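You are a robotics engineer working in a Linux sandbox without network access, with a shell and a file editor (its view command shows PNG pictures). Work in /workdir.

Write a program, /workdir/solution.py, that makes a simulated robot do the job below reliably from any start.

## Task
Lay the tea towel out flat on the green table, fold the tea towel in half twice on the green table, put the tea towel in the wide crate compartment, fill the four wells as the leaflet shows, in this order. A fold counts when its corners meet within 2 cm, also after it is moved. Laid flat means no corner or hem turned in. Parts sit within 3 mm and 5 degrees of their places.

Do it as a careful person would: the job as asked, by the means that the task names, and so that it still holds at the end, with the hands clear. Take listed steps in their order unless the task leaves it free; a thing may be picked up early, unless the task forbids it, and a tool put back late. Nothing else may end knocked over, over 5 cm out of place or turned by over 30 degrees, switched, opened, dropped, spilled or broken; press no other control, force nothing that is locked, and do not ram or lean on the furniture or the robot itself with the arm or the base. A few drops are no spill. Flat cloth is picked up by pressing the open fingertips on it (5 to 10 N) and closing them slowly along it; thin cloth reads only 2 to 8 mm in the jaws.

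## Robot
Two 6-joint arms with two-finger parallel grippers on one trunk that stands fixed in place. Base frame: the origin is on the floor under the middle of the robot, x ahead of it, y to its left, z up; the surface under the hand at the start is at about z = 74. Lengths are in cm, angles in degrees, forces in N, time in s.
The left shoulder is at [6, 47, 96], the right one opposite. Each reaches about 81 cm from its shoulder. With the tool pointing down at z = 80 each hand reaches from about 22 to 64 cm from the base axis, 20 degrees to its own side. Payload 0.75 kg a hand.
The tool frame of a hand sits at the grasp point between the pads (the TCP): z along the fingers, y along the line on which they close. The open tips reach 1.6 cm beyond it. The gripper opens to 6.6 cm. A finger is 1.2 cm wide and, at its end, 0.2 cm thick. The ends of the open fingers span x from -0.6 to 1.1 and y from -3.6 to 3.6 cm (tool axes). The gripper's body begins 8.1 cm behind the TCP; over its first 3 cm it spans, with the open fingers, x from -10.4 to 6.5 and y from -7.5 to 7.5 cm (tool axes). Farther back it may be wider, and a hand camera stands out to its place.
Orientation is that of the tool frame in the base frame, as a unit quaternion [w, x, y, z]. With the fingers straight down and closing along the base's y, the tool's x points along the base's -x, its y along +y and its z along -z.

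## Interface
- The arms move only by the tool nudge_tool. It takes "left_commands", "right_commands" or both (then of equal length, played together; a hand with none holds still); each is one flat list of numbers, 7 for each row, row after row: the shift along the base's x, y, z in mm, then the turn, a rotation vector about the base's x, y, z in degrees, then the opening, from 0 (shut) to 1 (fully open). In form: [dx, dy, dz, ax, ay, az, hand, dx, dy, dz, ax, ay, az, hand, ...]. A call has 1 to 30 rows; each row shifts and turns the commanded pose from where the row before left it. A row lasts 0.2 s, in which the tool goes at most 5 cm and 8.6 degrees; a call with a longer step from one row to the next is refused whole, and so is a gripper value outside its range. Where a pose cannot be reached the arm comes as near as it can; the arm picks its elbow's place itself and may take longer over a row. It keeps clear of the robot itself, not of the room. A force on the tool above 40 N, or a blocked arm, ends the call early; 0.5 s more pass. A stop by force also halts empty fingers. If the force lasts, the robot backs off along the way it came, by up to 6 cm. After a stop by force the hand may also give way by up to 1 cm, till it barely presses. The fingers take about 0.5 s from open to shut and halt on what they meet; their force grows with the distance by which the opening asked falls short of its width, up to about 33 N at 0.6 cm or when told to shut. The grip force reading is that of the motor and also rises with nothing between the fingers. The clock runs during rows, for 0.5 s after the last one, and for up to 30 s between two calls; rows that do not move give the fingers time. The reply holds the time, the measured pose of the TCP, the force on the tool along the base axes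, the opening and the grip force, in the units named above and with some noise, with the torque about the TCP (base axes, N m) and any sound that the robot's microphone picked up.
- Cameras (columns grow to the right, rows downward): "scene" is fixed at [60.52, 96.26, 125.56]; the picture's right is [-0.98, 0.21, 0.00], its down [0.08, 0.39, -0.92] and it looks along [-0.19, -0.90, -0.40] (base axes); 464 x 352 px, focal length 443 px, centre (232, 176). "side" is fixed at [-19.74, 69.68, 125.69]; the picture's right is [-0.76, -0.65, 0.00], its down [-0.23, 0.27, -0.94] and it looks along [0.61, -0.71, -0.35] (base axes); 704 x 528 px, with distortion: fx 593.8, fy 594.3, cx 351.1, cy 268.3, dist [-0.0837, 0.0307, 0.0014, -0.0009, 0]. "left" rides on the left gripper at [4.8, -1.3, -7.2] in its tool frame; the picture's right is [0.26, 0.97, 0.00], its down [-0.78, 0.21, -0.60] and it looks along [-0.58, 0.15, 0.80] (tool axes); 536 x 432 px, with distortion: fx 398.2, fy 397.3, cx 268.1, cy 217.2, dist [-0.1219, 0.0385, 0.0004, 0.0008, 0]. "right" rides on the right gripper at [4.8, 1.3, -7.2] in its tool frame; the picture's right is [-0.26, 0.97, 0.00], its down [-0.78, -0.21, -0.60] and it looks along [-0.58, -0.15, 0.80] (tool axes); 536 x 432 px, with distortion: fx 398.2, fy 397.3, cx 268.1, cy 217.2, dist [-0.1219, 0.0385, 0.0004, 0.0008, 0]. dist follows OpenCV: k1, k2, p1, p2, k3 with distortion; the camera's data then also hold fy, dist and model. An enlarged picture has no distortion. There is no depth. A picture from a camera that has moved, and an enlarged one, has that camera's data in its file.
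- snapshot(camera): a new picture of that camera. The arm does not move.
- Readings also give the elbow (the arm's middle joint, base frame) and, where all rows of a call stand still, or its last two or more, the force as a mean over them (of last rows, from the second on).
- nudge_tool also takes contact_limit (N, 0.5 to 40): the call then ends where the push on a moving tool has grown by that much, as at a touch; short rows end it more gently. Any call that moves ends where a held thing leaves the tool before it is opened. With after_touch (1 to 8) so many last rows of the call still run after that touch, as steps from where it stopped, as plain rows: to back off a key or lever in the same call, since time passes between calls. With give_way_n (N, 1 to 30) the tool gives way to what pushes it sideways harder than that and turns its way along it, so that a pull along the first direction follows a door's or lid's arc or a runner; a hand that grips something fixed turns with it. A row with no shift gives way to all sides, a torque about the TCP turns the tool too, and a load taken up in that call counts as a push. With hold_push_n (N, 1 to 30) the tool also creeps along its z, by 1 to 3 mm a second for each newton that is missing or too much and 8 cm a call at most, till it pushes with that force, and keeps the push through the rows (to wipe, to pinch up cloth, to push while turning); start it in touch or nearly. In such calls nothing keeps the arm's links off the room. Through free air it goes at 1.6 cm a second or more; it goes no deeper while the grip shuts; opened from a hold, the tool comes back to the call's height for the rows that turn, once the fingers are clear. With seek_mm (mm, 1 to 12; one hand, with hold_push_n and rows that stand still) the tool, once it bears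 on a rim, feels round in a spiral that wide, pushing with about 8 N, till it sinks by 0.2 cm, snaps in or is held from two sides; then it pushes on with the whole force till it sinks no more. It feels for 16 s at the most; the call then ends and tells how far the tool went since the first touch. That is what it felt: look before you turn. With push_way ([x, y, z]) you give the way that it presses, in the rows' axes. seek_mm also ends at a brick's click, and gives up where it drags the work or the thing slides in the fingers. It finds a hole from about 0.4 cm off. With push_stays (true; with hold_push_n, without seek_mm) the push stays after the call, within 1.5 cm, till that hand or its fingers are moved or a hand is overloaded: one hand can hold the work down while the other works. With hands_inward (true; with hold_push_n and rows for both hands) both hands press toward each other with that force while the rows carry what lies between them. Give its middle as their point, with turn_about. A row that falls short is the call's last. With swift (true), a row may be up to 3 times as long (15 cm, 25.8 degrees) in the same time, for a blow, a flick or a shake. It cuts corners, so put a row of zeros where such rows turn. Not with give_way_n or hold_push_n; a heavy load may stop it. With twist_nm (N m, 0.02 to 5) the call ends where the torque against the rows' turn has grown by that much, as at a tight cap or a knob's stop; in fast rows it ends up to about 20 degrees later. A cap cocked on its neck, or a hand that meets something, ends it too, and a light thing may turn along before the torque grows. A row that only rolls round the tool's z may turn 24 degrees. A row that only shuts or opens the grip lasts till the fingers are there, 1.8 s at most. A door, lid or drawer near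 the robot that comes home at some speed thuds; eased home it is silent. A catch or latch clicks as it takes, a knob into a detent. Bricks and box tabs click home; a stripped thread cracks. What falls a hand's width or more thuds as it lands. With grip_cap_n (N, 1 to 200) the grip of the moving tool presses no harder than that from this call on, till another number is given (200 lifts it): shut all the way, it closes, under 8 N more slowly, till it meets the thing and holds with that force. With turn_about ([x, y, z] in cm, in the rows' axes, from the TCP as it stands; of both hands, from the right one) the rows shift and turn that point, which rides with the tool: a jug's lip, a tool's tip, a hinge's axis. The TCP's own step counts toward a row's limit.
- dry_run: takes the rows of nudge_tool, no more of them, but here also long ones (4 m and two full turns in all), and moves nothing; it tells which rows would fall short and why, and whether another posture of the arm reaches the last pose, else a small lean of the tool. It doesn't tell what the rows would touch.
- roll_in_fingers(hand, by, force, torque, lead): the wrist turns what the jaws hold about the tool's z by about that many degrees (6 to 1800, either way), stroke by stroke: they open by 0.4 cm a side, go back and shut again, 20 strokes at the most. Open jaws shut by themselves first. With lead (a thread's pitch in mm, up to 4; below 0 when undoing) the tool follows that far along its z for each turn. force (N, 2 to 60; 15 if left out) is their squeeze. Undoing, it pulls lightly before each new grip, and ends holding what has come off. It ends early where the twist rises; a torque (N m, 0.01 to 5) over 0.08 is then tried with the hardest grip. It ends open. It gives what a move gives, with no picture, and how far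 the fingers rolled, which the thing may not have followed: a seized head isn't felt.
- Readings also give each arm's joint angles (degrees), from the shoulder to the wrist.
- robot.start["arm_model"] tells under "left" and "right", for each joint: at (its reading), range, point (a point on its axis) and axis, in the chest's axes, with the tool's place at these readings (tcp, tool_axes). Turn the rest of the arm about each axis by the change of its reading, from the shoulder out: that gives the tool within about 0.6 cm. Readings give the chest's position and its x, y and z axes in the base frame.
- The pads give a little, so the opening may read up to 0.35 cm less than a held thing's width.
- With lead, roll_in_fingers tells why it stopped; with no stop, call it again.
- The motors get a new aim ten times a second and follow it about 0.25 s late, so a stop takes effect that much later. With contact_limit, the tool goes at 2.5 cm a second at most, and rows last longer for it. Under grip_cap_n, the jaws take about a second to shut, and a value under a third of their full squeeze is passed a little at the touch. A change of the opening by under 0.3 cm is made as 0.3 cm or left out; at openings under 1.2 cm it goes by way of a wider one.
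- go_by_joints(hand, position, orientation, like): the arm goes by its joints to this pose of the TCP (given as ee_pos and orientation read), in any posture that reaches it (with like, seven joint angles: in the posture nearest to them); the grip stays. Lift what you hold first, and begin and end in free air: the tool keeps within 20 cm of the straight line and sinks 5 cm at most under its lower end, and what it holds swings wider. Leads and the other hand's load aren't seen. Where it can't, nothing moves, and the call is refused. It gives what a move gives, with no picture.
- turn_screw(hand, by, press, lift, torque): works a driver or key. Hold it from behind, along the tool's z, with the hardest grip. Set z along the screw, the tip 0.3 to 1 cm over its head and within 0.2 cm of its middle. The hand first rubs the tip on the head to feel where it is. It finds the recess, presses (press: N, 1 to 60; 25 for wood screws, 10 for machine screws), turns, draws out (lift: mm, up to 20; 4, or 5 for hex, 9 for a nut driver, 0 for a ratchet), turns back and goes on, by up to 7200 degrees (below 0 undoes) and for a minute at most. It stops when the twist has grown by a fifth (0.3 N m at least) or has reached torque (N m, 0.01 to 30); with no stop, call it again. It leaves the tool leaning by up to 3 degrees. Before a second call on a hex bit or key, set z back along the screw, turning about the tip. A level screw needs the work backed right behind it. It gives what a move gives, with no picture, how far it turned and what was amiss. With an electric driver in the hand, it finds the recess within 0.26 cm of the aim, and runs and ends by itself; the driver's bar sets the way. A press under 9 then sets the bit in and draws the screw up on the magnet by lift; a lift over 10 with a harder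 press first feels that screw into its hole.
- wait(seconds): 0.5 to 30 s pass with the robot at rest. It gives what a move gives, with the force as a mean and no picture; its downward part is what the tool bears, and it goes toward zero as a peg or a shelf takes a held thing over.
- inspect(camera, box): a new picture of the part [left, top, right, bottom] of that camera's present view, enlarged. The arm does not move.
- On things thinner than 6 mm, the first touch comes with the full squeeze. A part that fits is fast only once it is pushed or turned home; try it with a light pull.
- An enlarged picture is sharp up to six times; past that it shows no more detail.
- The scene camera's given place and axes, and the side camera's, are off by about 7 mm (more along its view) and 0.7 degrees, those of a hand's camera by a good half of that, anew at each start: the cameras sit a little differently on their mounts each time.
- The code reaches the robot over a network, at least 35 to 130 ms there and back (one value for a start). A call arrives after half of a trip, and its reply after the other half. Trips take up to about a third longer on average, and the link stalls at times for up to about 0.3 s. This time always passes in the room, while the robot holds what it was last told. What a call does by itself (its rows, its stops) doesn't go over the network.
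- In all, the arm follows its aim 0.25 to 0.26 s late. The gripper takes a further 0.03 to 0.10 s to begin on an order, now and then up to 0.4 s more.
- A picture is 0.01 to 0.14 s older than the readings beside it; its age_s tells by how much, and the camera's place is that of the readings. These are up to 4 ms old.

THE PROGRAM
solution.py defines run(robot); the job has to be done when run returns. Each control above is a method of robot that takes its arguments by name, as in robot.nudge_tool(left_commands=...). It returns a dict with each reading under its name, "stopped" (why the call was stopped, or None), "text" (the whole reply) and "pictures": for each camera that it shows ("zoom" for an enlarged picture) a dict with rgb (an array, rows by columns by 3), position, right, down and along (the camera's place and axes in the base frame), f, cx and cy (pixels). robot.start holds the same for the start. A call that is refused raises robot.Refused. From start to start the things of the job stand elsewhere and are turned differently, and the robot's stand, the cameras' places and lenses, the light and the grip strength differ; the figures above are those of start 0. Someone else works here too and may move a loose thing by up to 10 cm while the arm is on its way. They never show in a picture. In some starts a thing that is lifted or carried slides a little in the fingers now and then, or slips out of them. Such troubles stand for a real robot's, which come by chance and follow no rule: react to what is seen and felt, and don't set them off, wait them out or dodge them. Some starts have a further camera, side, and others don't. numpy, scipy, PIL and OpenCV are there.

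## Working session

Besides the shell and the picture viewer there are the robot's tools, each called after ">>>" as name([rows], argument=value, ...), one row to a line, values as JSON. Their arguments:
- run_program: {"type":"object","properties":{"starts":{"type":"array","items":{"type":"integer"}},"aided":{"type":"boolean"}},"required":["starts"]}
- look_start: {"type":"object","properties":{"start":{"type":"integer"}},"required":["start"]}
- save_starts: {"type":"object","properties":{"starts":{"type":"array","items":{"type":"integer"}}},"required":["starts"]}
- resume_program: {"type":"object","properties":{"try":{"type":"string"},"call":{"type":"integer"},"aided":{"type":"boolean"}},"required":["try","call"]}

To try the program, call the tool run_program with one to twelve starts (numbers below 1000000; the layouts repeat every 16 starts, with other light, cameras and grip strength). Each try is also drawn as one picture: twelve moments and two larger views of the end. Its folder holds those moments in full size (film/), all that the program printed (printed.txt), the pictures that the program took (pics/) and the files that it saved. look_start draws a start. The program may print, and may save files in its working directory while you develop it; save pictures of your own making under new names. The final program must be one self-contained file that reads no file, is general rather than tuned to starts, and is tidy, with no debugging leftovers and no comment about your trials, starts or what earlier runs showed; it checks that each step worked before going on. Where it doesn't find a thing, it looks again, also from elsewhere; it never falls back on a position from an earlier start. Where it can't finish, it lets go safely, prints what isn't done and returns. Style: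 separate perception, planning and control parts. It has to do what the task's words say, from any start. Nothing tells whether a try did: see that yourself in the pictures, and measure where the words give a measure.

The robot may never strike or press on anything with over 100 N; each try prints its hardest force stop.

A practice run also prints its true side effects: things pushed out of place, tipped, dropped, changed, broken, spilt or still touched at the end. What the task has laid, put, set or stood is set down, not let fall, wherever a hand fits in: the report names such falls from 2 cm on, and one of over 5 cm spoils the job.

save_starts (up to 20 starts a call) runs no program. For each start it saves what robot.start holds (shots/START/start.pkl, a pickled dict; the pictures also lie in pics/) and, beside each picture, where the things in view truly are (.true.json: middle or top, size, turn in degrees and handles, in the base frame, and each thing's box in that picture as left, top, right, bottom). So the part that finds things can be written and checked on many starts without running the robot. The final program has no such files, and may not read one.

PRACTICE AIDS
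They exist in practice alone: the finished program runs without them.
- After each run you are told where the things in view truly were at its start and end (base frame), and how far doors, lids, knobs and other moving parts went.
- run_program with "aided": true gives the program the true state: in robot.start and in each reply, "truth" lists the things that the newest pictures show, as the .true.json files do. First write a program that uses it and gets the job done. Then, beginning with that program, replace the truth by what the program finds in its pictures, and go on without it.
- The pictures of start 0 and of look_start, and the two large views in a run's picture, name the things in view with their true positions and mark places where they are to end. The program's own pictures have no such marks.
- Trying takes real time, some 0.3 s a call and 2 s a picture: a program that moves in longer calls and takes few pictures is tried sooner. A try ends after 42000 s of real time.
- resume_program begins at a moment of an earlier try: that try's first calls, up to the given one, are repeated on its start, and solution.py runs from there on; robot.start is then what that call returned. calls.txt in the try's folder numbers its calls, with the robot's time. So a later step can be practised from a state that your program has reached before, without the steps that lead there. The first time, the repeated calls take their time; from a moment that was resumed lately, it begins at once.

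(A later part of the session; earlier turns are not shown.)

```bash
cd /workdir; cat src/d_towel.py
```

```text
# ======================================================================================
# Perception: the towel
# ======================================================================================

TOWEL_LENGTH, TOWEL_WIDTH = 45.2, 31.2
# A corner's place, the direction of the hem that it is to be held by, and that of its other hem.
Corner = namedtuple("Corner", "p a b")
# A hem's corners by the hand that takes them, its length, and whether it is one of the long ones.
Hem = namedtuple("Hem", "corners length long")


def square_corner(p, a, inside):
    return Corner(p, a, across(a) * np.sign(across(a) @ inside))


class Quad:
    """Four corners: near right, far right, far left and near left."""

    def __init__(self, corners):
        self.corners = np.array(corners)
        self.centre = self.corners.mean(0)
        self.ends = {"right": self.corners[:2].mean(0), "left": self.corners[2:].mean(0)}
        self.leftward = unit(self.ends["left"] - self.ends["right"])
        self.away = -across(self.leftward)
        sides = norm(np.roll(self.corners, -1, 0) - self.corners)
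        self.widths, self.lengths = sides[::2], sides[1::2]

    def misfit(self, length, width):
        return max(abs(self.lengths - length).max(), abs(self.widths - width).max())


class Towel:
    """The outline of the cloth on the table, counter-clockwise in even steps."""

    STEP = 0.25

    def __init__(self, views, low, high, blocks):
        top = TopView(views, low, high, 0.15)
        red = top.count("red") > 0
        cloth = (top.count("cloth") > 0) & ~top.bare & top.outside(blocks, 0.3)
        cloth = ndimage.binary_fill_holes(shrunk(grown(top.patch(cloth, red), 3), 3))
        self.area, self.centre = cloth.sum() * top.cell ** 2, top.xy[cloth].mean(0)
        if (red & cloth).sum() * top.cell ** 2 < 6:
            raise Failure("the towel is not in sight")
        cells = max(cv2.findContours(cloth.astype(np.uint8), cv2.RETR_EXTERNAL, cv2.CHAIN_APPROX_NONE)[0], key=len)
        ring = ndimage.gaussian_filter1d(top.xy[cells[:, 0, 1], cells[:, 0, 0]], 1.5, axis=0, mode="wrap")
        way = np.r_[0, np.cumsum(norm(np.diff(ring, axis=0)))]
        self.points = np.array([np.interp(np.arange(0, way[-1], self.STEP), way, part) for part in ring.T]).T
        self.outward = -across(unit(self.ahead(0.75) - self.ahead(-0.75)))
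        self.seen = top.at(top.bare, self.points + self.outward * 0.7)
        self.cut = (np.minimum(self.points - low, high - self.points) < 1.2).any(1)
        self.striped = np.array([top.at(red, self.points - self.outward * depth) for depth in (0.8, 1.3, 1.8, 2.3)])

    def ahead(self, way):
        return np.roll(self.points, -round(way / self.STEP), axis=0)

    def unseen(self):
        """The middle of the longest stretch of the outline that no view shows, or None."""
        labels, count = ndimage.label(~self.seen & ~self.cut)
        longest = max((self.points[labels == k + 1] for k in range(count)), key=len, default=[])
        return longest.mean(0) if len(longest) * self.STEP > 3 else None

    def edge(self, p, way, inward, reach):
        """The straight edge that runs from near p along that way: a point on it, and its direction."""
        for band in (3.0, 1.0):
            local = (self.points - p) @ np.array([way, inward]).T
            on = self.seen & (local[:, 0] > 1) & (local[:, 0] < reach) & (abs(local[:, 1]) < band)
            on &= self.outward @ inward < -0.8
            if on.sum() * self.STEP > 2.5:
                fit = cv2.fitLine(self.points[on].astype(np.float32), cv2.DIST_L1, 0, 0.01, 0.01).ravel().astype(float)
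                way = fit[:2] * np.sign(fit[:2] @ way)
                p, inward = fit[2:] + way * ((p - fit[2:]) @ way), square_corner(p, way, inward).b
        return p, way

    def corner_near(self, guess, reach=11.0):
        """Where the edges meet that run roughly like a guessed corner's."""
        (p, a), (q, b) = self.edge(guess.p, guess.a, guess.b, reach), self.edge(guess.p, guess.b, guess.a, reach)
        if abs(a @ b) > 0.7:
            return guess
        return Corner(p + a * ((q - p) @ across(b)) / (a @ across(b)), a, b)

    def outermost(self, angle):
        """The corner that sticks out farthest along a heading."""
        p = self.points[self.seen][np.argmax(self.points[self.seen] @ along(angle))]
        corner = self.corner_near(Corner(p, along(angle + 135), along(angle - 135)))
        return corner if norm(corner.p - p) < 1.5 else corner._replace(p=p)

    @cached_property
    def quad(self):
        box = cv2.boxPoints(cv2.minAreaRect(self.points.astype(np.float32))).astype(float)
        box = np.array(sorted(box, key=lambda p: heading(p - box.mean(0))))
        box = max((np.roll(box, k, 0) for k in range(4)), key=lambda b: unit(b[3] - b[0])[1])
        return Quad([self.corner_near(Corner(p, unit(box[(i + 1) % 4] - p), unit(box[i - 1] - p))).p
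                     for i, p in enumerate(box)])

    def raggedness(self):
        """How far the outline strays from its four sides, or falls short of their corners."""
        ring = self.quad.corners.astype(np.float32)
        strays = max(abs(cv2.pointPolygonTest(ring, tuple(p), True)) for p in self.points[self.seen])
        return max(strays, norm(self.points[:, None] - ring).min(0).max())

    def measures(self, length, width, tolerance):
        """Whether the cloth lies as a rectangle of that size."""
        return self.quad.misfit(length, width) < tolerance and self.raggedness() < tolerance

    def corner_at(self, i, way):
        """The corner at a point of the outline, to be held by the hem that runs that way round."""
        a, b = (unit(self.ahead(side * 4.0)[i] - self.points[i]) for side in (way, -way))
        return Corner(self.points[i], *(along(heading(a + b) - 45 * side) for side in (way, -way)))

    def hems(self):
        """Stretches between two corners that look like a whole hem, each with its likeness.

        The stripes end on the short hems and run alongside the long ones.
        """
        before, after = unit(self.points - self.ahead(-2.5)), unit(self.ahead(2.5) - self.points)
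        bend = np.degrees(np.arctan2((across(before) * after).sum(1), (before * after).sum(1))) * self.seen
        tips = np.flatnonzero((bend == ndimage.maximum_filter1d(bend, 17, mode="wrap")) & (bend > 35))
        bordered = self.striped.any(0)
        for i, j in itertools.permutations(tips, 2):
            stretch = np.arange(i - 16, j + 16 + len(bend) * (j < i)) % len(bend)
            length, middle, beyond = (len(stretch) - 32) * self.STEP, stretch[28:-28], np.r_[stretch[:12], stretch[-12:]]
            if not 20 < length < 50:
                continue
            long = length > 37.5
            likeness = (min(bend[i], 90) + min(bend[j], 90) - max(0, abs(bend[middle]).max() - 30) / 2) / 45
            likeness -= abs(length - (TOWEL_LENGTH if long else TOWEL_WIDTH)) / 3
            if long:
                likeness += 8 * bordered[middle].mean() * (norm(self.points[i] - self.points[j]) / length) ** 2
            else:
                labels, count = ndimage.label(self.striped[0, middle])
                stripe_ends = sum(0.4 < (labels == k + 1).sum() * self.STEP < 2.4 for k in range(count))
                likeness += min(stripe_ends, 4) * 0.75 + 3 * bordered[beyond].mean()
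            corners = sorted([self.corner_at(i, 1), self.corner_at(j, -1)], key=lambda corner: -corner.p[1])
            yield likeness, Hem(dict(zip(HANDS, corners)), length, long)
```

```bash
cd /workdir; cat src/f_plan.py
```

```text
# ======================================================================================
# Planning
# ======================================================================================

CAMERA_PLACE = {"left": np.array([4.8, -1.3, -7.2]), "right": np.array([4.8, 1.3, -7.2])}
# The line of sight through the middle of the gap that the open fingers leave.
CAMERA_SIGHT = {"left": unit([-0.46, 0.15, 0.89]), "right": unit([-0.46, -0.15, 0.89])}
FINGERTIP = np.array([0.25, 0.0, TIP_REACH])
CRUISE_Z = 87.0
CREASE_SHIFT, CREASE_INSET = 0.35, 2.6
HOME = {h: Pose(np.array([33.0, 38.0 * SIDE[h], 100.0]), tool_axes()) for h in HANDS}


def viewing_pose(hand, target, distance, R):
    return Pose(np.asarray(target, float) - R @ (CAMERA_SIGHT[hand] * distance + CAMERA_PLACE[hand]), R)


# Looks over the whole table from varied postures: x and y looked at, distance, yaw, pitch, roll.
SURVEY = {
    "left": [(37, 36, 46, 0, -20, 0), (62, 34, 46, 15, 4, 0), (58, 14, 46, -20, 8, -14), (48, 38, 34, -95, -14, 10),
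             (34, 12, 38, -50, -20, 6), (46, -2, 40, -25, -2, -16), (48, 0, 32, -60, 8, 0), (46, -4, 44, -95, -4, 18),
             (44, -36, 60, -75, 26, 8), (62, -26, 56, -50, 30, -10)],
    "right": [(38, -8, 44, 25, -14, 16), (46, -8, 32, 45, 10, 0), (48, -8, 42, 75, 0, -6), (44, -34, 30, 80, -6, -14),
              (44, -46, 36, 50, -14, 10), (46, -44, 44, 0, -10, 0), (46, -48, 40, -40, -4, -14), (44, -46, 28, 10, 0, -14),
              (66, -42, 44, 0, 26, 0), (62, -34, 46, 10, 16, 14)],
}


def survey_poses():
    return [{h: viewing_pose(h, (x, y, TABLE_Z + 2), distance, tool_axes(*angles))
             for h, (x, y, distance, *angles) in zip(HANDS, looks)} for looks in zip(*(SURVEY[h] for h in HANDS))]


def tip_pose(tip, R):
    return Pose(np.asarray(tip, float) - R @ FINGERTIP, R)


def tip_of(pose):
    return pose.p + pose.R @ FINGERTIP


def reaching(arm, tip, R, margin=3.0):
    """The fingertips at a point, the tool leaned from the axes R as little as reach demands."""
    axis = at_height(-across(unit((tip - arm.shoulder)[:2])), 0.0)
    for lean in range(0, 100, 2):
        pose = tip_pose(tip, turn_matrix(axis * lean) @ R)
        if arm.inverse(pose, margin) is not None:
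            return pose
    raise Failure(f"the {arm.hand} hand cannot reach {np.round(tip)}")


# ---- keeping clear

class Block:
    """An obstacle: a box on the table whose near face may lean back."""

    def __init__(self, centre, yaw, half, top, slope=0.0):
        u, v, foot = at_height(along(yaw), 0.0), at_height(along(yaw + 90), 0.0), at_height(centre, TABLE_Z)
        self.normals = np.array([u, v, -v, unit(UP * slope - u), UP])
        faces = [foot + u * half[0], foot + v * half[1], foot - v * half[1], foot - u * half[0], UP * top]
        self.offsets = (self.normals * faces).sum(1)

    def distance(self, points):
        beyond = points @ self.normals.T - self.offsets
        return norm(np.maximum(beyond, 0)) + np.minimum(beyond.max(-1), 0)


STAND = Block((0, 0), 0, (20, 100), 83.0)
# Balls that cover the gripper's body: x, y, z in the tool frame, and radius.
GRIPPER_BALLS = np.array([(0, 5.3, -10, 2.6), (0, -5.3, -10, 2.6), (0, 0, -11, 3.6), (-7.2, 0, -10.5, 3.3),
                          (-7.5, 0, -13.5, 3.3), (4.6, 0, -9, 2.6), (0, 0, -15.5, 4), (0, 0, -20, 4)])


def arm_balls(arm, q, width):
    """Centres and radii of balls that cover a hand and its forearm."""
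    tool, (elbow, wrist) = arm.forward(q), arm.links(q)[4:]
    fingers = [(0.25, side * (width / 2 + h / 4), TIP_REACH - h, 0.6 + h / 4) for side in (1, -1) for h in (0.7, 2, 4, 6.5)]
    local = np.vstack([fingers, GRIPPER_BALLS])
    forearm = wrist + np.outer([0.2, 0.4, 0.6, 0.8], elbow - wrist)
    return np.vstack([tool.p + local[:, :3] @ tool.R.T, forearm]), np.r_[local[:, 3], [3.6] * 4]


def gap_to_blocks(balls, blocks):
    return min((block.distance(balls[0]) - balls[1]).min() for block in blocks)


def gap_between(a, b):
    return (norm(a[0][:, None] - b[0]) - a[1][:, None] - b[1]).min()


def joint_tracks(routes):
    """Fine steps through each hand's list of joint angles, with the hands in step."""
    counts = 1 + np.max([abs(np.diff(route, axis=0)).max(1) for route in routes.values()], axis=0) // 3
    times = np.concatenate([[0]] + [i + np.arange(1, n + 1) / n for i, n in enumerate(counts)])
    return {h: np.array([np.interp(times, np.arange(len(route)), q) for q in np.transpose(route)]).T
            for h, route in routes.items()}


def plan_travel(arms, now, ends, blocks):
    """Joint tracks, stage by stage, that take hands over the things and past each other."""
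    def over(hand, q, z):
        pose = arms[hand].forward(q)
        if pose.p[2] >= z:
            return q
        return arms[hand].inverse(reaching(arms[hand], tip_of(raised(pose, z - pose.p[2])), pose.R, -2), -2)

    def expand(stages, z):
        state, tracks, least = dict(now), [], 9.0
        for stage in stages:
            routes = {h: [state[h], over(h, state[h], z), over(h, q, z), q] for h, q in stage.items()}
            tracks.append(joint_tracks(routes))
            for i in range(2, len(next(iter(tracks[-1].values()))), 2):
                state.update({h: track[i] for h, track in tracks[-1].items()})
                balls = {h: arm_balls(arms[h], state[h], JAW_SPAN) for h in HANDS}
                least = min([least, gap_between(*balls.values())] + [gap_to_blocks(balls[h], blocks) for h in stage
                                                                    if balls[h][0][0, 2] > CRUISE_Z - 4])
            state.update(stage)
        return least, tracks

    home = {h: arms[h].inverse(HOME[h]) for h in HANDS}
    singly = [{h: q} for h, q in ends.items()]
    aside = [{h: home[h]} for h in HANDS]
    orders = [[ends], singly, singly[::-1]] if len(ends) == 2 else [[ends], [dict(home, **ends)]]
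    orders += [[step, ends] for step in aside] + [[home, ends], aside + singly, aside[::-1] + singly[::-1]]
    best = (-math.inf, None)
    for z, stages in itertools.product((CRUISE_Z, CRUISE_Z + 8), orders):
        best = max(best, expand(stages, z), key=lambda plan: round(plan[0], 1))
        if best[0] >= 1.0:
            break
    if best[0] < -1.0:
        raise Failure("there is no free way for the hands")
    return best[1]


def plan_look(arm, spot, distance, blocks, least_pitch=-24):
    """A clear pose from which a hand's camera looks at a spot as steeply as reach allows."""
    bearing = heading(spot[:2] - arm.shoulder[:2])
    for farther, pitch, swing in itertools.product(range(0, 31, 6), range(least_pitch, 49, 4), (0, -30, 30)):
        pose = viewing_pose(arm.hand, at_height(spot, TABLE_Z), distance + farther, tool_axes(bearing + swing, pitch))
        q = arm.inverse(pose, 2)
        if q is not None and pose.p[2] > CRUISE_Z - 2 and gap_to_blocks(arm_balls(arm, q, JAW_SPAN), blocks) > 2:
            return pose
    raise Failure(f"the {arm.hand} hand cannot look at {np.round(spot)}")


def plan_looks(arms, spots, distance, blocks):
    """Viewing poses for one hand or both, slanted enough to keep them apart."""
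    for least_pitch in range(-24, 25, 8):
        poses = {h: plan_look(arms[h], np.asarray(spot), distance, blocks, least_pitch) for h, spot in spots.items()}
        balls = [arm_balls(arms[h], arms[h].inverse(pose), JAW_SPAN) for h, pose in poses.items()]
        if len(balls) == 1 or gap_between(*balls) > 4:
            break
    return poses


# ---- sharing out the table

class Layout:
    """Where on the table the work is done."""

    def __init__(self, near_edge, left_edge, crate):
        self.near_edge, self.left_edge = near_edge, left_edge
        self.shift = max(0.0, near_edge - 23.5)
        crate_side = crate.p[1] + CRATE_SIZE[1] / 2
        self.hanging = np.array([44 + self.shift, max(-11.0, crate_side + 8.5)])
        self.towel_y = max(-3.0, crate_side + 31.5)
        self.lane_x = 38 + self.shift
        self.packet = np.array([41.0, 2.0])
        self.handover = np.array([32 + self.shift, 0.0])

    def room_from_towel(self, xy):
        """How far a place is from everything that the towel sweeps over."""
        x, y = xy[..., 0] - self.shift, xy[..., 1]
        return np.maximum(x - 67, np.minimum(x - 50, y - self.towel_y - 24.5))

    def parking_places(self, shoulder, taken):
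        """Free places out of the towel's way, the handiest first."""
        grid = np.array(list(itertools.product(np.arange(50, 78, 0.5), np.arange(self.left_edge - 4.5, 10, -0.5))))
        grid = grid[(self.room_from_towel(grid) > 3.5) & np.all([norm(grid - xy[:2]) > 7.5 for xy in taken], axis=0)]
        return grid[np.argsort(norm(grid - shoulder[:2]))]


def block_of(solid, pose):
    """The obstacle that a thing is."""
    yaw = heading(max(pose.R.T[:2], key=lambda axis: norm(axis[:2])))
    extent = solid.points @ pose.R.T @ rot(2, yaw)
    slope = LEAFLET_SIZE[0] / 2 / LEAFLET_SIZE[2] if solid is LEAFLET else 0.0
    return Block(pose.p, yaw, extent[:, :2].max(0), pose.p[2] + extent[:, 2].max(), slope)


# ---- pinching, sliding and carrying cloth

class Pinch:
    """One fingertip stands on the cloth at a spot, the other a width out from it, and they shut.

    With sweep 1 only the outer finger moves; with sweep 0 they meet in the middle.  The inner
    one stands a step higher, and the cloth is later to be turned by the angle goal.
    """

    def __init__(self, arm, spot, out, width, yaw, pitch, goal, sweep=1.0, step=0.0):
        self.arm, self.spot, self.out, self.width, self.yaw, self.pitch = arm, spot, out, width, yaw, pitch
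        self.goal, self.sweep, self.step = goal, sweep, step
        self.turn = 0.0
        self.inset = np.zeros(2)

    def pose(self, width, z):
        """The hand with the jaws that wide and the outer fingertip at the height z."""
        slope = self.step / max(width + 0.2, 1.5)
        R = turn_matrix(at_height(across(self.out), 0.0) * math.degrees(math.asin(slope))) @ tool_axes(self.yaw, self.pitch)
        middle = self.spot + self.out * (self.width - self.sweep * (self.width - width)) / 2
        return tip_pose(at_height(middle, z + (width / 2 + 0.1) * slope + 0.6 * abs(R[2, 0])), R)

    def carried(self, tip, turn=None):
        """The hand with the pinched spot at a point, turned about the vertical since the pinch."""
        return reaching(self.arm, tip, tool_axes(self.yaw + (self.turn if turn is None else turn)))


def pinch_options(arm, spot, out, width, goal, blocks, **kind):
    """The ways to make a pinch, with their costs."""
    bearing = heading(spot - arm.shoulder[:2])
    for flip in (90, -90):
        yaw = bearing + wrap(heading(out) + flip - bearing)
        for pitch in sorted(range(-36, 46, 3), key=abs):
            pinch = Pinch(arm, spot, out, width, yaw, pitch, goal, **kind)
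            joints = [arm.inverse(pinch.pose(w, TABLE_Z + z), 2) for w in (width, 0.4) for z in (0, 2.5)]
            if all(q is not None for q in joints) and gap_to_blocks(arm_balls(arm, joints[0], width), blocks) > 0.5:
                roll = max(abs(yaw - bearing), abs(yaw + goal - bearing))
                yield abs(pitch) + 0.1 * roll + 2 * max(0, roll - 135), pinch
                break


def cheapest(options, what):
    options = list(options)
    if not options:
        raise Failure(f"there is no way to {what}")
    return min(options, key=lambda option: option[0])[1]


def plan_corner_pinch(arm, corner, angle, slant, depth, blocks):
    """A pinch after which the corner's hem a is to head along an angle.

    It shuts across that hem at slant 1 and along the diagonal at slant 0, or else as near to that as it can.
    """
    options = []
    for share in np.linspace(-1, 1, 7):
        out = along(heading(-corner.a - corner.b) + 45 * share * np.sign(across(corner.a) @ corner.b))
        spot = corner.p + (corner.a if share > 0 else corner.b) * 2.2 * abs(share) - out * depth
        options += [(cost + 14 * abs(share - slant), pinch) for cost, pinch in
                    pinch_options(arm, spot, out, depth + 1.4, wrap(angle - heading(corner.a)), blocks)]
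    pinch = cheapest(options, "pinch a corner of the towel")
    pinch.inset = np.array([corner.a, corner.b]) @ (pinch.spot - corner.p)
    return pinch


def plan_crease_pinch(arm, quad, blocks):
    """A pinch that raises the flat towel's middle line near one end."""
    corner = quad.corners[2 if arm.hand == "left" else 1]
    crest = corner - quad.away * (TOWEL_WIDTH / 2 + CREASE_SHIFT) - quad.leftward * SIDE[arm.hand] * CREASE_INSET
    return cheapest(pinch_options(arm, crest - quad.away * 2.6, quad.away, 5.2, wrap(90 - heading(quad.leftward)),
                                  blocks, sweep=0.0), "pinch the towel's middle")


def plan_packet_pinch(arm, quad, depth, turn, blocks):
    """A pinch that scoops up all four layers at the folded towel's open end."""
    spot = quad.ends["right"] + quad.leftward * depth
    pinch = cheapest(pinch_options(arm, spot, -quad.leftward, depth + 1.7, turn, blocks, step=0.4), "pinch the folded towel")
    pinch.inset = np.array([0.0, depth])
    return pinch


class Sheet:
    """The towel held by both hands a span apart, the left one along a heading from the right."""

    def __init__(self, pinches, span, angle):
        self.pinches, self.span, self.angle = pinches, span, angle

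    def station(self, middle, span, angle, share):
        return {h: (middle + at_height(along(angle), 0.0) * span / 2 * SIDE[h], k.turn + (k.goal - k.turn) * share)
                for h, k in self.pinches.items()}

    def at(self, x, y, height):
        return self.station(np.array([x, y, TABLE_Z + height]), self.span, self.angle, 1.0)

    def hoisted(self, tips, x, y, height):
        """Stations that lift the towel from where the fingertips are, and turn it on the way."""
        start, gap = (tips["left"] + tips["right"]) / 2, (tips["left"] - tips["right"])[:2]
        way, span = np.array([x, y, TABLE_Z + height]) - start, min(norm(gap), self.span)
        return [self.station(start + way * [t * t, t * t, min(1, 1.3 * t)], span + (self.span - span) * t,
                             heading(gap) + wrap(self.angle - heading(gap)) * t, t) for t in np.linspace(0.1, 1, 10)]


def plan_pull(arms, towel, hem, near_edge):
    """By how much the towel has to slide for both hands to reach a hem's corners."""
    def beyond_reach(shifts):
        return np.max([norm(hem.corners[h].p + shifts - arms[h].shoulder[:2]) - 60 for h in HANDS], axis=0)

    if beyond_reach(np.zeros(2)) < 5:
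        return np.zeros(2)
    nearest = min(0.0, near_edge + 4 - towel.points[:, 0].min())
    shifts = np.array(list(itertools.product(np.arange(nearest, 10), range(-25, 26))))
    return shifts[np.argmin(norm(shifts) + 4 * np.maximum(beyond_reach(shifts), 0))]


def leading_spot(towel, way):
    """The spot well inside the towel's outline from which it is best pulled along that way."""
    spots = towel.points - towel.outward * 3.6
    spots = spots[norm(spots[:, None] - towel.points).min(1) > 3.2]
    if len(spots) == 0:
        return towel.centre
    return spots[np.argmax((spots - towel.centre) @ way - abs((spots - towel.centre) @ across(way)))]


def plan_skid(arm, start, end, yaws, z):
    """Poses that take the fingertips along the table, turning from one yaw to the other."""
    count = 3 + int(max(norm(end - start) / 1.6, abs(yaws[1] - yaws[0]) / 5))
    for pitch in sorted(range(-36, 46, 3), key=abs):
        height = z + 0.6 * abs(math.sin(math.radians(pitch)))
        poses = [tip_pose(at_height(xy, height), tool_axes(yaw, pitch))
                 for xy, yaw in zip(np.linspace(start, end, count), np.linspace(*yaws, count))]
        if all(arm.inverse(raised(pose, lift), 2) is not None for pose in poses for lift in (0, 3)):
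            return poses
    raise Failure(f"the {arm.hand} hand cannot slide the towel")


class EndFold:
    """The poses of a hand that holds the strip's end by its faces and lays it on the other end."""

    def __init__(self, end, way, depth):
        self.end, self.way, self.depth = end, way, depth

    def at(self, beyond, height, roll):
        """The fingertips so far along the strip from where they are to lay its end down."""
        return tip_pose(at_height(self.end + self.way * (self.depth + beyond), TABLE_Z + height),
                        tool_axes(heading(self.way) - 90, 0, roll))


# ---- carrying items

def moved_by(pose, local):
    return Pose(pose.p + pose.R @ local.p, pose.R @ local.R)


def standing(pose):
    return pose.R[2, 2] > 0.9


Grip = namedtuple("Grip", "tool width")


def grips_on(item, pose, depth, for_well):
    """Ways to hold an item, as the tool's pose in its axes; a well needs an upright hand on the broad faces."""
    yaws = range(0, 360, 15 if item.round and standing(pose) else 180 if for_well else 90)
    for yaw, lean in itertools.product(yaws, [0] if for_well else range(-60, 61, 6)):
        R = tool_axes(yaw, lean)
        if abs(pose.R[2] @ R[:, 1]) < 0.2 and pose.R[2] @ R[:, 2] < -0.6:
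            lying_tip = R[:, 2] * 0.8 + pose.R[2] * max(0, TABLE_Z + 1.3 - pose.p[2])
            tip = UP * (item.size[2] / 2 - depth) if standing(pose) else lying_tip
            yield Grip(tip_pose(tip, R), item.size[0] if item.round else abs(R[:2, 1]) @ item.size[:2])


def jaw_width(grip):
    return min(JAW_SPAN, grip.width + 2.6)


def pose_cost(arm, pose, width, blocks):
    """How awkward a pose for taking or leaving an item is; infinite if it is not clear or out of reach."""
    joints = [arm.inverse(p, 2) for p in (pose, Pose(pose.p - pose.R[:, 2] * 6, pose.R))]
    if any(q is None for q in joints):
        return math.inf
    centres, radii = arm_balls(arm, joints[0], width)
    gap = gap_to_blocks((centres, radii), blocks)
    if gap < 0.2 or (centres[:, 2] - radii)[8:].min() < TABLE_Z + 1:
        return math.inf
    roll = abs(joints[0][5] + joints[0][3] * math.cos(math.radians(joints[0][4])))
    return math.degrees(math.acos(np.clip(-pose.R[2, 2], -1, 1))) + 0.08 * roll + 2 * max(0, roll - 140) + 8 * max(0, 2 - gap)


def plan_carry(arm, item, grip, start, goal, blocks):
    """Tool poses that take an item, as low as is clear, from over its start to over its goal."""
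    tools = [moved_by(pose, grip.tool) for pose in (start, goal)]
    bearings = [heading(tool.p - arm.shoulder) for tool in tools]
    turn = np.diff([b + wrap(heading(tool.R[:, 1]) - 90 - b) for b, tool in zip(bearings, tools)])[0]
    for lift in (2.5, 5.5, 9.5):
        z = max(start.p[2] + lift, TABLE_Z + item.size.max() / 2 + lift)
        ends = Pose(at_height(start.p, z), start.R), Pose(at_height(goal.p, z), rot(2, -turn) @ goal.R)
        shares = np.linspace(0, 1, 3 + int(norm(goal.p - start.p) / 4 + abs(turn) / 25))
        poses = [Pose(pose.p, rot(2, turn * t) @ pose.R) for t in shares for pose in [blend(*ends, t)]]
        joints = [arm.inverse(moved_by(pose, grip.tool), 0) for pose in poses]
        if all(q is not None and gap_to_blocks(arm_balls(arm, q, grip.width), blocks) > 1
               and gap_to_blocks((pose.p + item.points @ pose.R.T, 0.0), blocks) > 0.8 for q, pose in zip(joints, poses)):
            return [moved_by(pose, grip.tool) for pose in poses]
    return None


def plan_move(arm, item, start, goals, blocks, for_well=False):
    """The handiest grip and goal for moving an item, or None."""
    grips = grips_on(item, start, item.hold + 1.2 * (not for_well), for_well)
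    picks = [(pose_cost(arm, moved_by(start, grip.tool), jaw_width(grip), blocks) + 2 * grip.width, grip) for grip in grips]
    best = (math.inf, None)
    for pick_cost, grip in sorted(picks, key=lambda pick: pick[0]):
        for goal in goals if pick_cost < best[0] else []:
            cost = pick_cost + pose_cost(arm, moved_by(goal, grip.tool), grip.width + 1.2, blocks)
            if cost < best[0] and plan_carry(arm, item, grip, start, goal, blocks):
                best = (cost, (grip, goal))
    return best[1]


def standing_at(item, xy):
    return [item.resting(xy, yaw) for yaw in range(0, 360, 15)]


def seated_in(item, crate):
    """The item's poses in its well."""
    centre = at_height(crate.p + crate.R @ at_height(item.well, 0.0), CRATE_FLOOR_Z + item.size[2] / 2)
    return [Pose(centre, crate.R @ rot(2, yaw)) for yaw in (range(0, 360, 15) if item.round else (90, 270))]
```

```bash
cd /workdir; cat src/g_rig.py
```

```text
# ======================================================================================
# Control
# ======================================================================================

GRIP_FORCE = 15


class Rig:
    """Moves the hands to true poses, making up for joint errors, sag and friction."""

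    ROW_TIME = 0.2

    def __init__(self, robot):
        self.robot = robot
        self.reading = robot.start
        self.arms = {h: Arm(h, robot.start) for h in HANDS}
        self.blocks = [STAND]
        self.width = {h: JAW_SPAN for h in HANDS}
        self.push = {h: 0.0 for h in HANDS}
        self.goal, self.aim, self.drag, self.pivot = {}, {}, {}, {}
        for hand in HANDS:
            self.drag[hand] = np.zeros(6)
            self.resync(hand)

    # ---- readings

    def read_joints(self, hand):
        return np.array(self.reading[hand + "_joint angles"], float)[Arm.JOINTS]

    def joints(self, hand):
        q = self.read_joints(hand)
        return q + self.arms[hand].offset(q)

    def pose(self, hand):
        return self.arms[hand].forward(self.joints(hand))

    def opening(self, hand):
        return self.reading[hand + "_opening"]

    def force(self, hand):
        return np.array(self.reading[hand + "_force"], float)

    def look(self, hand):
        picture = self.robot.snapshot(camera=hand)["pictures"][hand]
        return View(picture, self.arms[hand], self.read_joints(hand), self.opening(hand))

    # ---- moving

    def aim_for(self, hand, q):
        """The pose to ask for so that the joints come to rest at the true angles q."""
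        arm = self.arms[hand]
        return arm.forward(q - arm.offset(q) - arm.rest_error(q, self.drag[hand], self.push[hand]))

    def resync(self, hand):
        """Take the motors' aim anew from where the hand rests."""
        self.goal[hand] = self.pivot[hand] = self.joints(hand)
        self.aim[hand] = self.aim_for(hand, self.goal[hand])

    def target(self, hand):
        """The true pose that the hand was last sent to."""
        return self.arms[hand].forward(self.goal[hand])

    def next_row(self, hand, q, width, push):
        """The row that takes the hand on to the joint angles q."""
        self.push[hand] = push
        moved = q - self.pivot[hand]
        self.drag[hand] = np.where(abs(moved) > 0.2, np.sign(moved), self.drag[hand])
        self.pivot[hand] = np.where(moved * self.drag[hand] > 0, q, self.pivot[hand])
        before, after = self.aim[hand], self.aim_for(hand, q)
        after = blend(before, after, 1 / max(1.0, pose_gap(before, after, 4.9, 8.4)))
        self.goal[hand], self.aim[hand], self.width[hand] = q, after, width
        return [*(after.p - before.p) * 10, *turn_vector(after.R @ before.R.T), min(1.0, width / JAW_SPAN)]

    def play(self, tracks, widths=None, pushes=None, **options):
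        """Run rows of joint angles, jaw widths and downward pushes per hand; False if cut short."""
        count = max(len(track) for track in tracks.values())
        for first in range(0, count, 30):
            commands = {}
            for hand, track in tracks.items():
                columns = track, (widths or {}).get(hand, [self.width[hand]]), (pushes or {}).get(hand, [0.0])
                rows = [self.next_row(hand, *(column[min(i, len(column) - 1)] for column in columns))
                        for i in range(first, min(first + 30, count))]
                commands[hand + "_commands"] = [float(x) for row in rows for x in row]
            self.reading = self.robot.nudge_tool(**commands, **options)
            if self.reading["stopped"] or "out of reach" in self.reading["text"]:
                for hand in tracks:
                    self.resync(hand)
                return False
        return True

    def track(self, hand, poses, counts, by_joints=False):
        """Joint angles row by row, from the hand's goal through the poses."""
        arm, track = self.arms[hand], []
        q, pose = self.goal[hand], self.target(hand)
        for goal, count in zip(poses, counts):
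            end = arm.inverse(goal, -6)
            for share in np.arange(1, count + 1) / count:
                if by_joints and end is not None:
                    track.append(q + (end - q) * share)
                else:
                    track.append(arm.inverse(blend(pose, goal, share), -6))
            if any(step is None for step in track) or (by_joints and abs(end - q).max() > 200):
                raise Failure(f"the {hand} hand cannot reach {np.round(goal.p)}")
            q, pose = end, goal
        return track

    def follow(self, fine, speed, widths=None, ease=True, calm=False, **options):
        """Run finely stepped joint tracks at speed cm/s; calm ones do not set hanging cloth swinging."""
        step, rows = min(speed * self.ROW_TIME, 3.6), 1e-6
        for hand, joints in fine.items():
            poses = [self.arms[hand].forward(q) for q in joints]
            gaps = [pose_gap(a, b, step, min(6.5, 2 + 2 * step)) for a, b in zip(poses, poses[1:])]
            rows = np.maximum(rows, np.maximum(gaps, abs(np.diff(joints, axis=0)).max(1) / 11))
        clock = np.r_[0, np.cumsum(rows)]
        times = np.linspace(0, clock[-1], math.ceil(clock[-1]) + 1)
        times = np.r_[times[1:-1], times[-1] - times[1] * np.array([0.35, 0.08] * (ease and not calm) + [0])]
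        times = np.pad(times, 3 * calm, constant_values=(0, times[-1]))
        window = np.ones(4) / 4 if calm else np.ones(1)
        tracks = {h: list(np.array([np.convolve(np.interp(times, clock, q), window, "valid") for q in joints.T]).T)
                  for h, joints in fine.items()}
        return self.play(tracks, {h: [w] for h, w in (widths or {}).items()}, **options)

    def move(self, paths, speed=15.0, by_joints=False, **options):
        """Move the hands together through their poses (one or a list per hand)."""
        paths = {h: [p] if isinstance(p, Pose) else list(p) for h, p in paths.items()}
        counts = np.max([[1 + int(pose_gap(a, b, 1.5, 4)) for a, b in zip([self.target(h)] + poses, poses)]
                         for h, poses in paths.items()], axis=0)
        fine = {h: np.array([self.goal[h]] + self.track(h, poses, counts, by_joints)) for h, poses in paths.items()}
        return self.follow(fine, speed, **options)

    def travel(self, goals, widths=None, speed=20.0, ease=True):
        """Take hands to poses by a free way; a hand that is in the way goes home."""
        ends = {h: self.arms[h].inverse(pose, -2) for h, pose in goals.items()}
        if any(q is None for q in ends.values()):
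            raise Failure("a hand cannot reach its goal")
        stages = plan_travel(self.arms, self.goal, ends, self.blocks)
        for stage in stages:
            last = stage is stages[-1]
            if not self.follow(stage, speed, widths, ease and last) and not last:
                raise Failure("a hand was stopped on its way")

    def settle(self, hands, tolerance=0.15, tries=3):
        """Correct what the hands, in free air, are still off their goals."""
        for _ in range(tries):
            goals = {h: self.goal[h] for h in hands if norm(self.pose(h).p - self.target(h).p) > tolerance}
            if not goals:
                return
            for hand in goals:
                self.resync(hand)
            self.play({h: [q, q] for h, q in goals.items()})

    def jaws(self, widths, rows=2, goals=None, **options):
        """Open or shut the jaws evenly over so many rows, while the hands go on to goals."""
        goals = {h: (goals or {}).get(h, raised(self.target(h), 0.02)) for h in widths}
        tracks = {h: self.track(h, [goals[h]], [rows + 1]) for h in widths}
        ramps = {h: np.linspace(self.width[h], w, rows + 1)[1:] for h, w in widths.items()}
        return self.play(tracks, ramps, **options)

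    def tips(self):
        return {h: tip_of(self.target(h)) for h in HANDS}

    # ---- cloth

    def press(self, poses, widths, push, hover):
        """Set the open fingertips down with a push; returns how far above their poses they stop."""
        self.travel({h: raised(pose, hover) for h, pose in poses.items()}, widths, ease=False)
        self.move({h: raised(pose, 1.2) for h, pose in poses.items()}, 8)
        self.settle(poses, 0.2, 2)
        self.play({h: self.track(h, [pose, pose], [3, 3]) for h, pose in poses.items()}, None,
                  {h: [0, 0, 0, push / 2, push] for h in poses})
        return {h: float(np.clip(self.pose(h).p[2] - pose.p[2], -0.5, 0.8)) for h, pose in poses.items()}

    def pinch(self, pinches, push=7.0, rows=6):
        """Press the fingertips down, shut them along the table and lift them a little."""
        z = TABLE_Z + 0.2
        level = self.press({h: k.pose(k.width, z) for h, k in pinches.items()},
                           {h: k.width for h, k in pinches.items()}, push, 4.0)
        widths = {h: [*np.linspace(k.width, 0, rows + 1), 0, 0] for h, k in pinches.items()}
        tracks = {h: self.track(h, [k.pose(max(0.4, w), z + level[h]) for w in [k.width] + widths[h][:-1]], [1] * (rows + 3))
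                  for h, k in pinches.items()}
        self.play(tracks, widths, {h: [push] for h in pinches}, grip_cap_n=200)
        self.move({h: k.pose(0.4, z + 2.5) for h, k in pinches.items()}, 7, ease=False)

    def holds(self, hands, thickness=0.08):
        return all(self.opening(h) >= thickness for h in hands)

    def carry(self, pinches, stations, speed=None, **options):
        """Take pinched cloth through stations (a point and a turn per hand); one a row if no speed is given."""
        paths = {h: [k.carried(*station[h]) for station in stations] for h, k in pinches.items()}
        for hand, pinch in pinches.items():
            pinch.turn = stations[-1][hand][1]
        if speed:
            done = self.move(paths, speed, by_joints=True, **options)
        else:
            done = self.play({h: self.track(h, poses, [1] * len(poses), True) for h, poses in paths.items()})
        if not (done and self.holds(pinches)):
            raise Failure("the towel was lost or caught on its way")

    def let_go(self, pinches, width=3.5, rise=5.0):
        """Open the outer fingers only, and rise."""
        outs = {h: at_height(along(heading(k.out) + k.turn), 0.0) for h, k in pinches.items()}
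        tips = {h: self.tips()[h] + outs[h] * (width / 2 - 0.2) for h in pinches}
        self.jaws({h: width for h in pinches}, 4, {h: k.carried(tips[h]) for h, k in pinches.items()})
        self.move({h: k.carried(tips[h] + UP * rise) for h, k in pinches.items()}, 10, ease=False)

    def skid(self, hand, poses, width, push, hover=2.5):
        """Slide cloth over the table under the open fingertips."""
        level = self.press({hand: poses[0]}, {hand: width}, push, hover)[hand]
        self.play({hand: self.track(hand, [raised(pose, level) for pose in poses[1:] + poses[-1:]], [1] * len(poses))},
                  None, {hand: [push]})
        self.resync(hand)
        self.move({hand: raised(self.target(hand), hover + 0.5)}, 8, ease=False)

    def set_down_cloth(self):
        """Lower whatever cloth the hands hold, and open them."""
        for hand in HANDS:
            if self.width[hand] < 0.1:
                tip = self.tips()[hand]
                clear = min(block.distance(at_height(tip, TABLE_Z + 3)) for block in self.blocks) > 8
                low = at_height(tip, min(tip[2], TABLE_Z + (5 if clear else 12)))
                self.move({hand: reaching(self.arms[hand], low, self.target(hand).R, -2)}, 12, by_joints=True)
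                self.jaws({hand: JAW_SPAN})

    # ---- items

    def back_off(self, hand, way):
        pose = self.target(hand)
        self.move({hand: Pose(pose.p - pose.R[:, 2] * way, pose.R)}, 12, ease=False)

    def grip(self, hand, width):
        """Shut the jaws gently; True if they hold something about that wide."""
        self.jaws({hand: 0.0}, 2, grip_cap_n=GRIP_FORCE)
        self.play({hand: [self.goal[hand]] * 2})
        return abs(self.opening(hand) + 0.15 - width) < 0.5

    def feel_for_hole(self, hand):
        """Let the robot push the held thing down, feeling round for a hole."""
        self.reading = self.robot.nudge_tool(**{hand + "_commands": [0.0] * 7 * 3}, hold_push_n=5, seek_mm=6)
        self.push[hand] = 5.0
        self.resync(hand)
```

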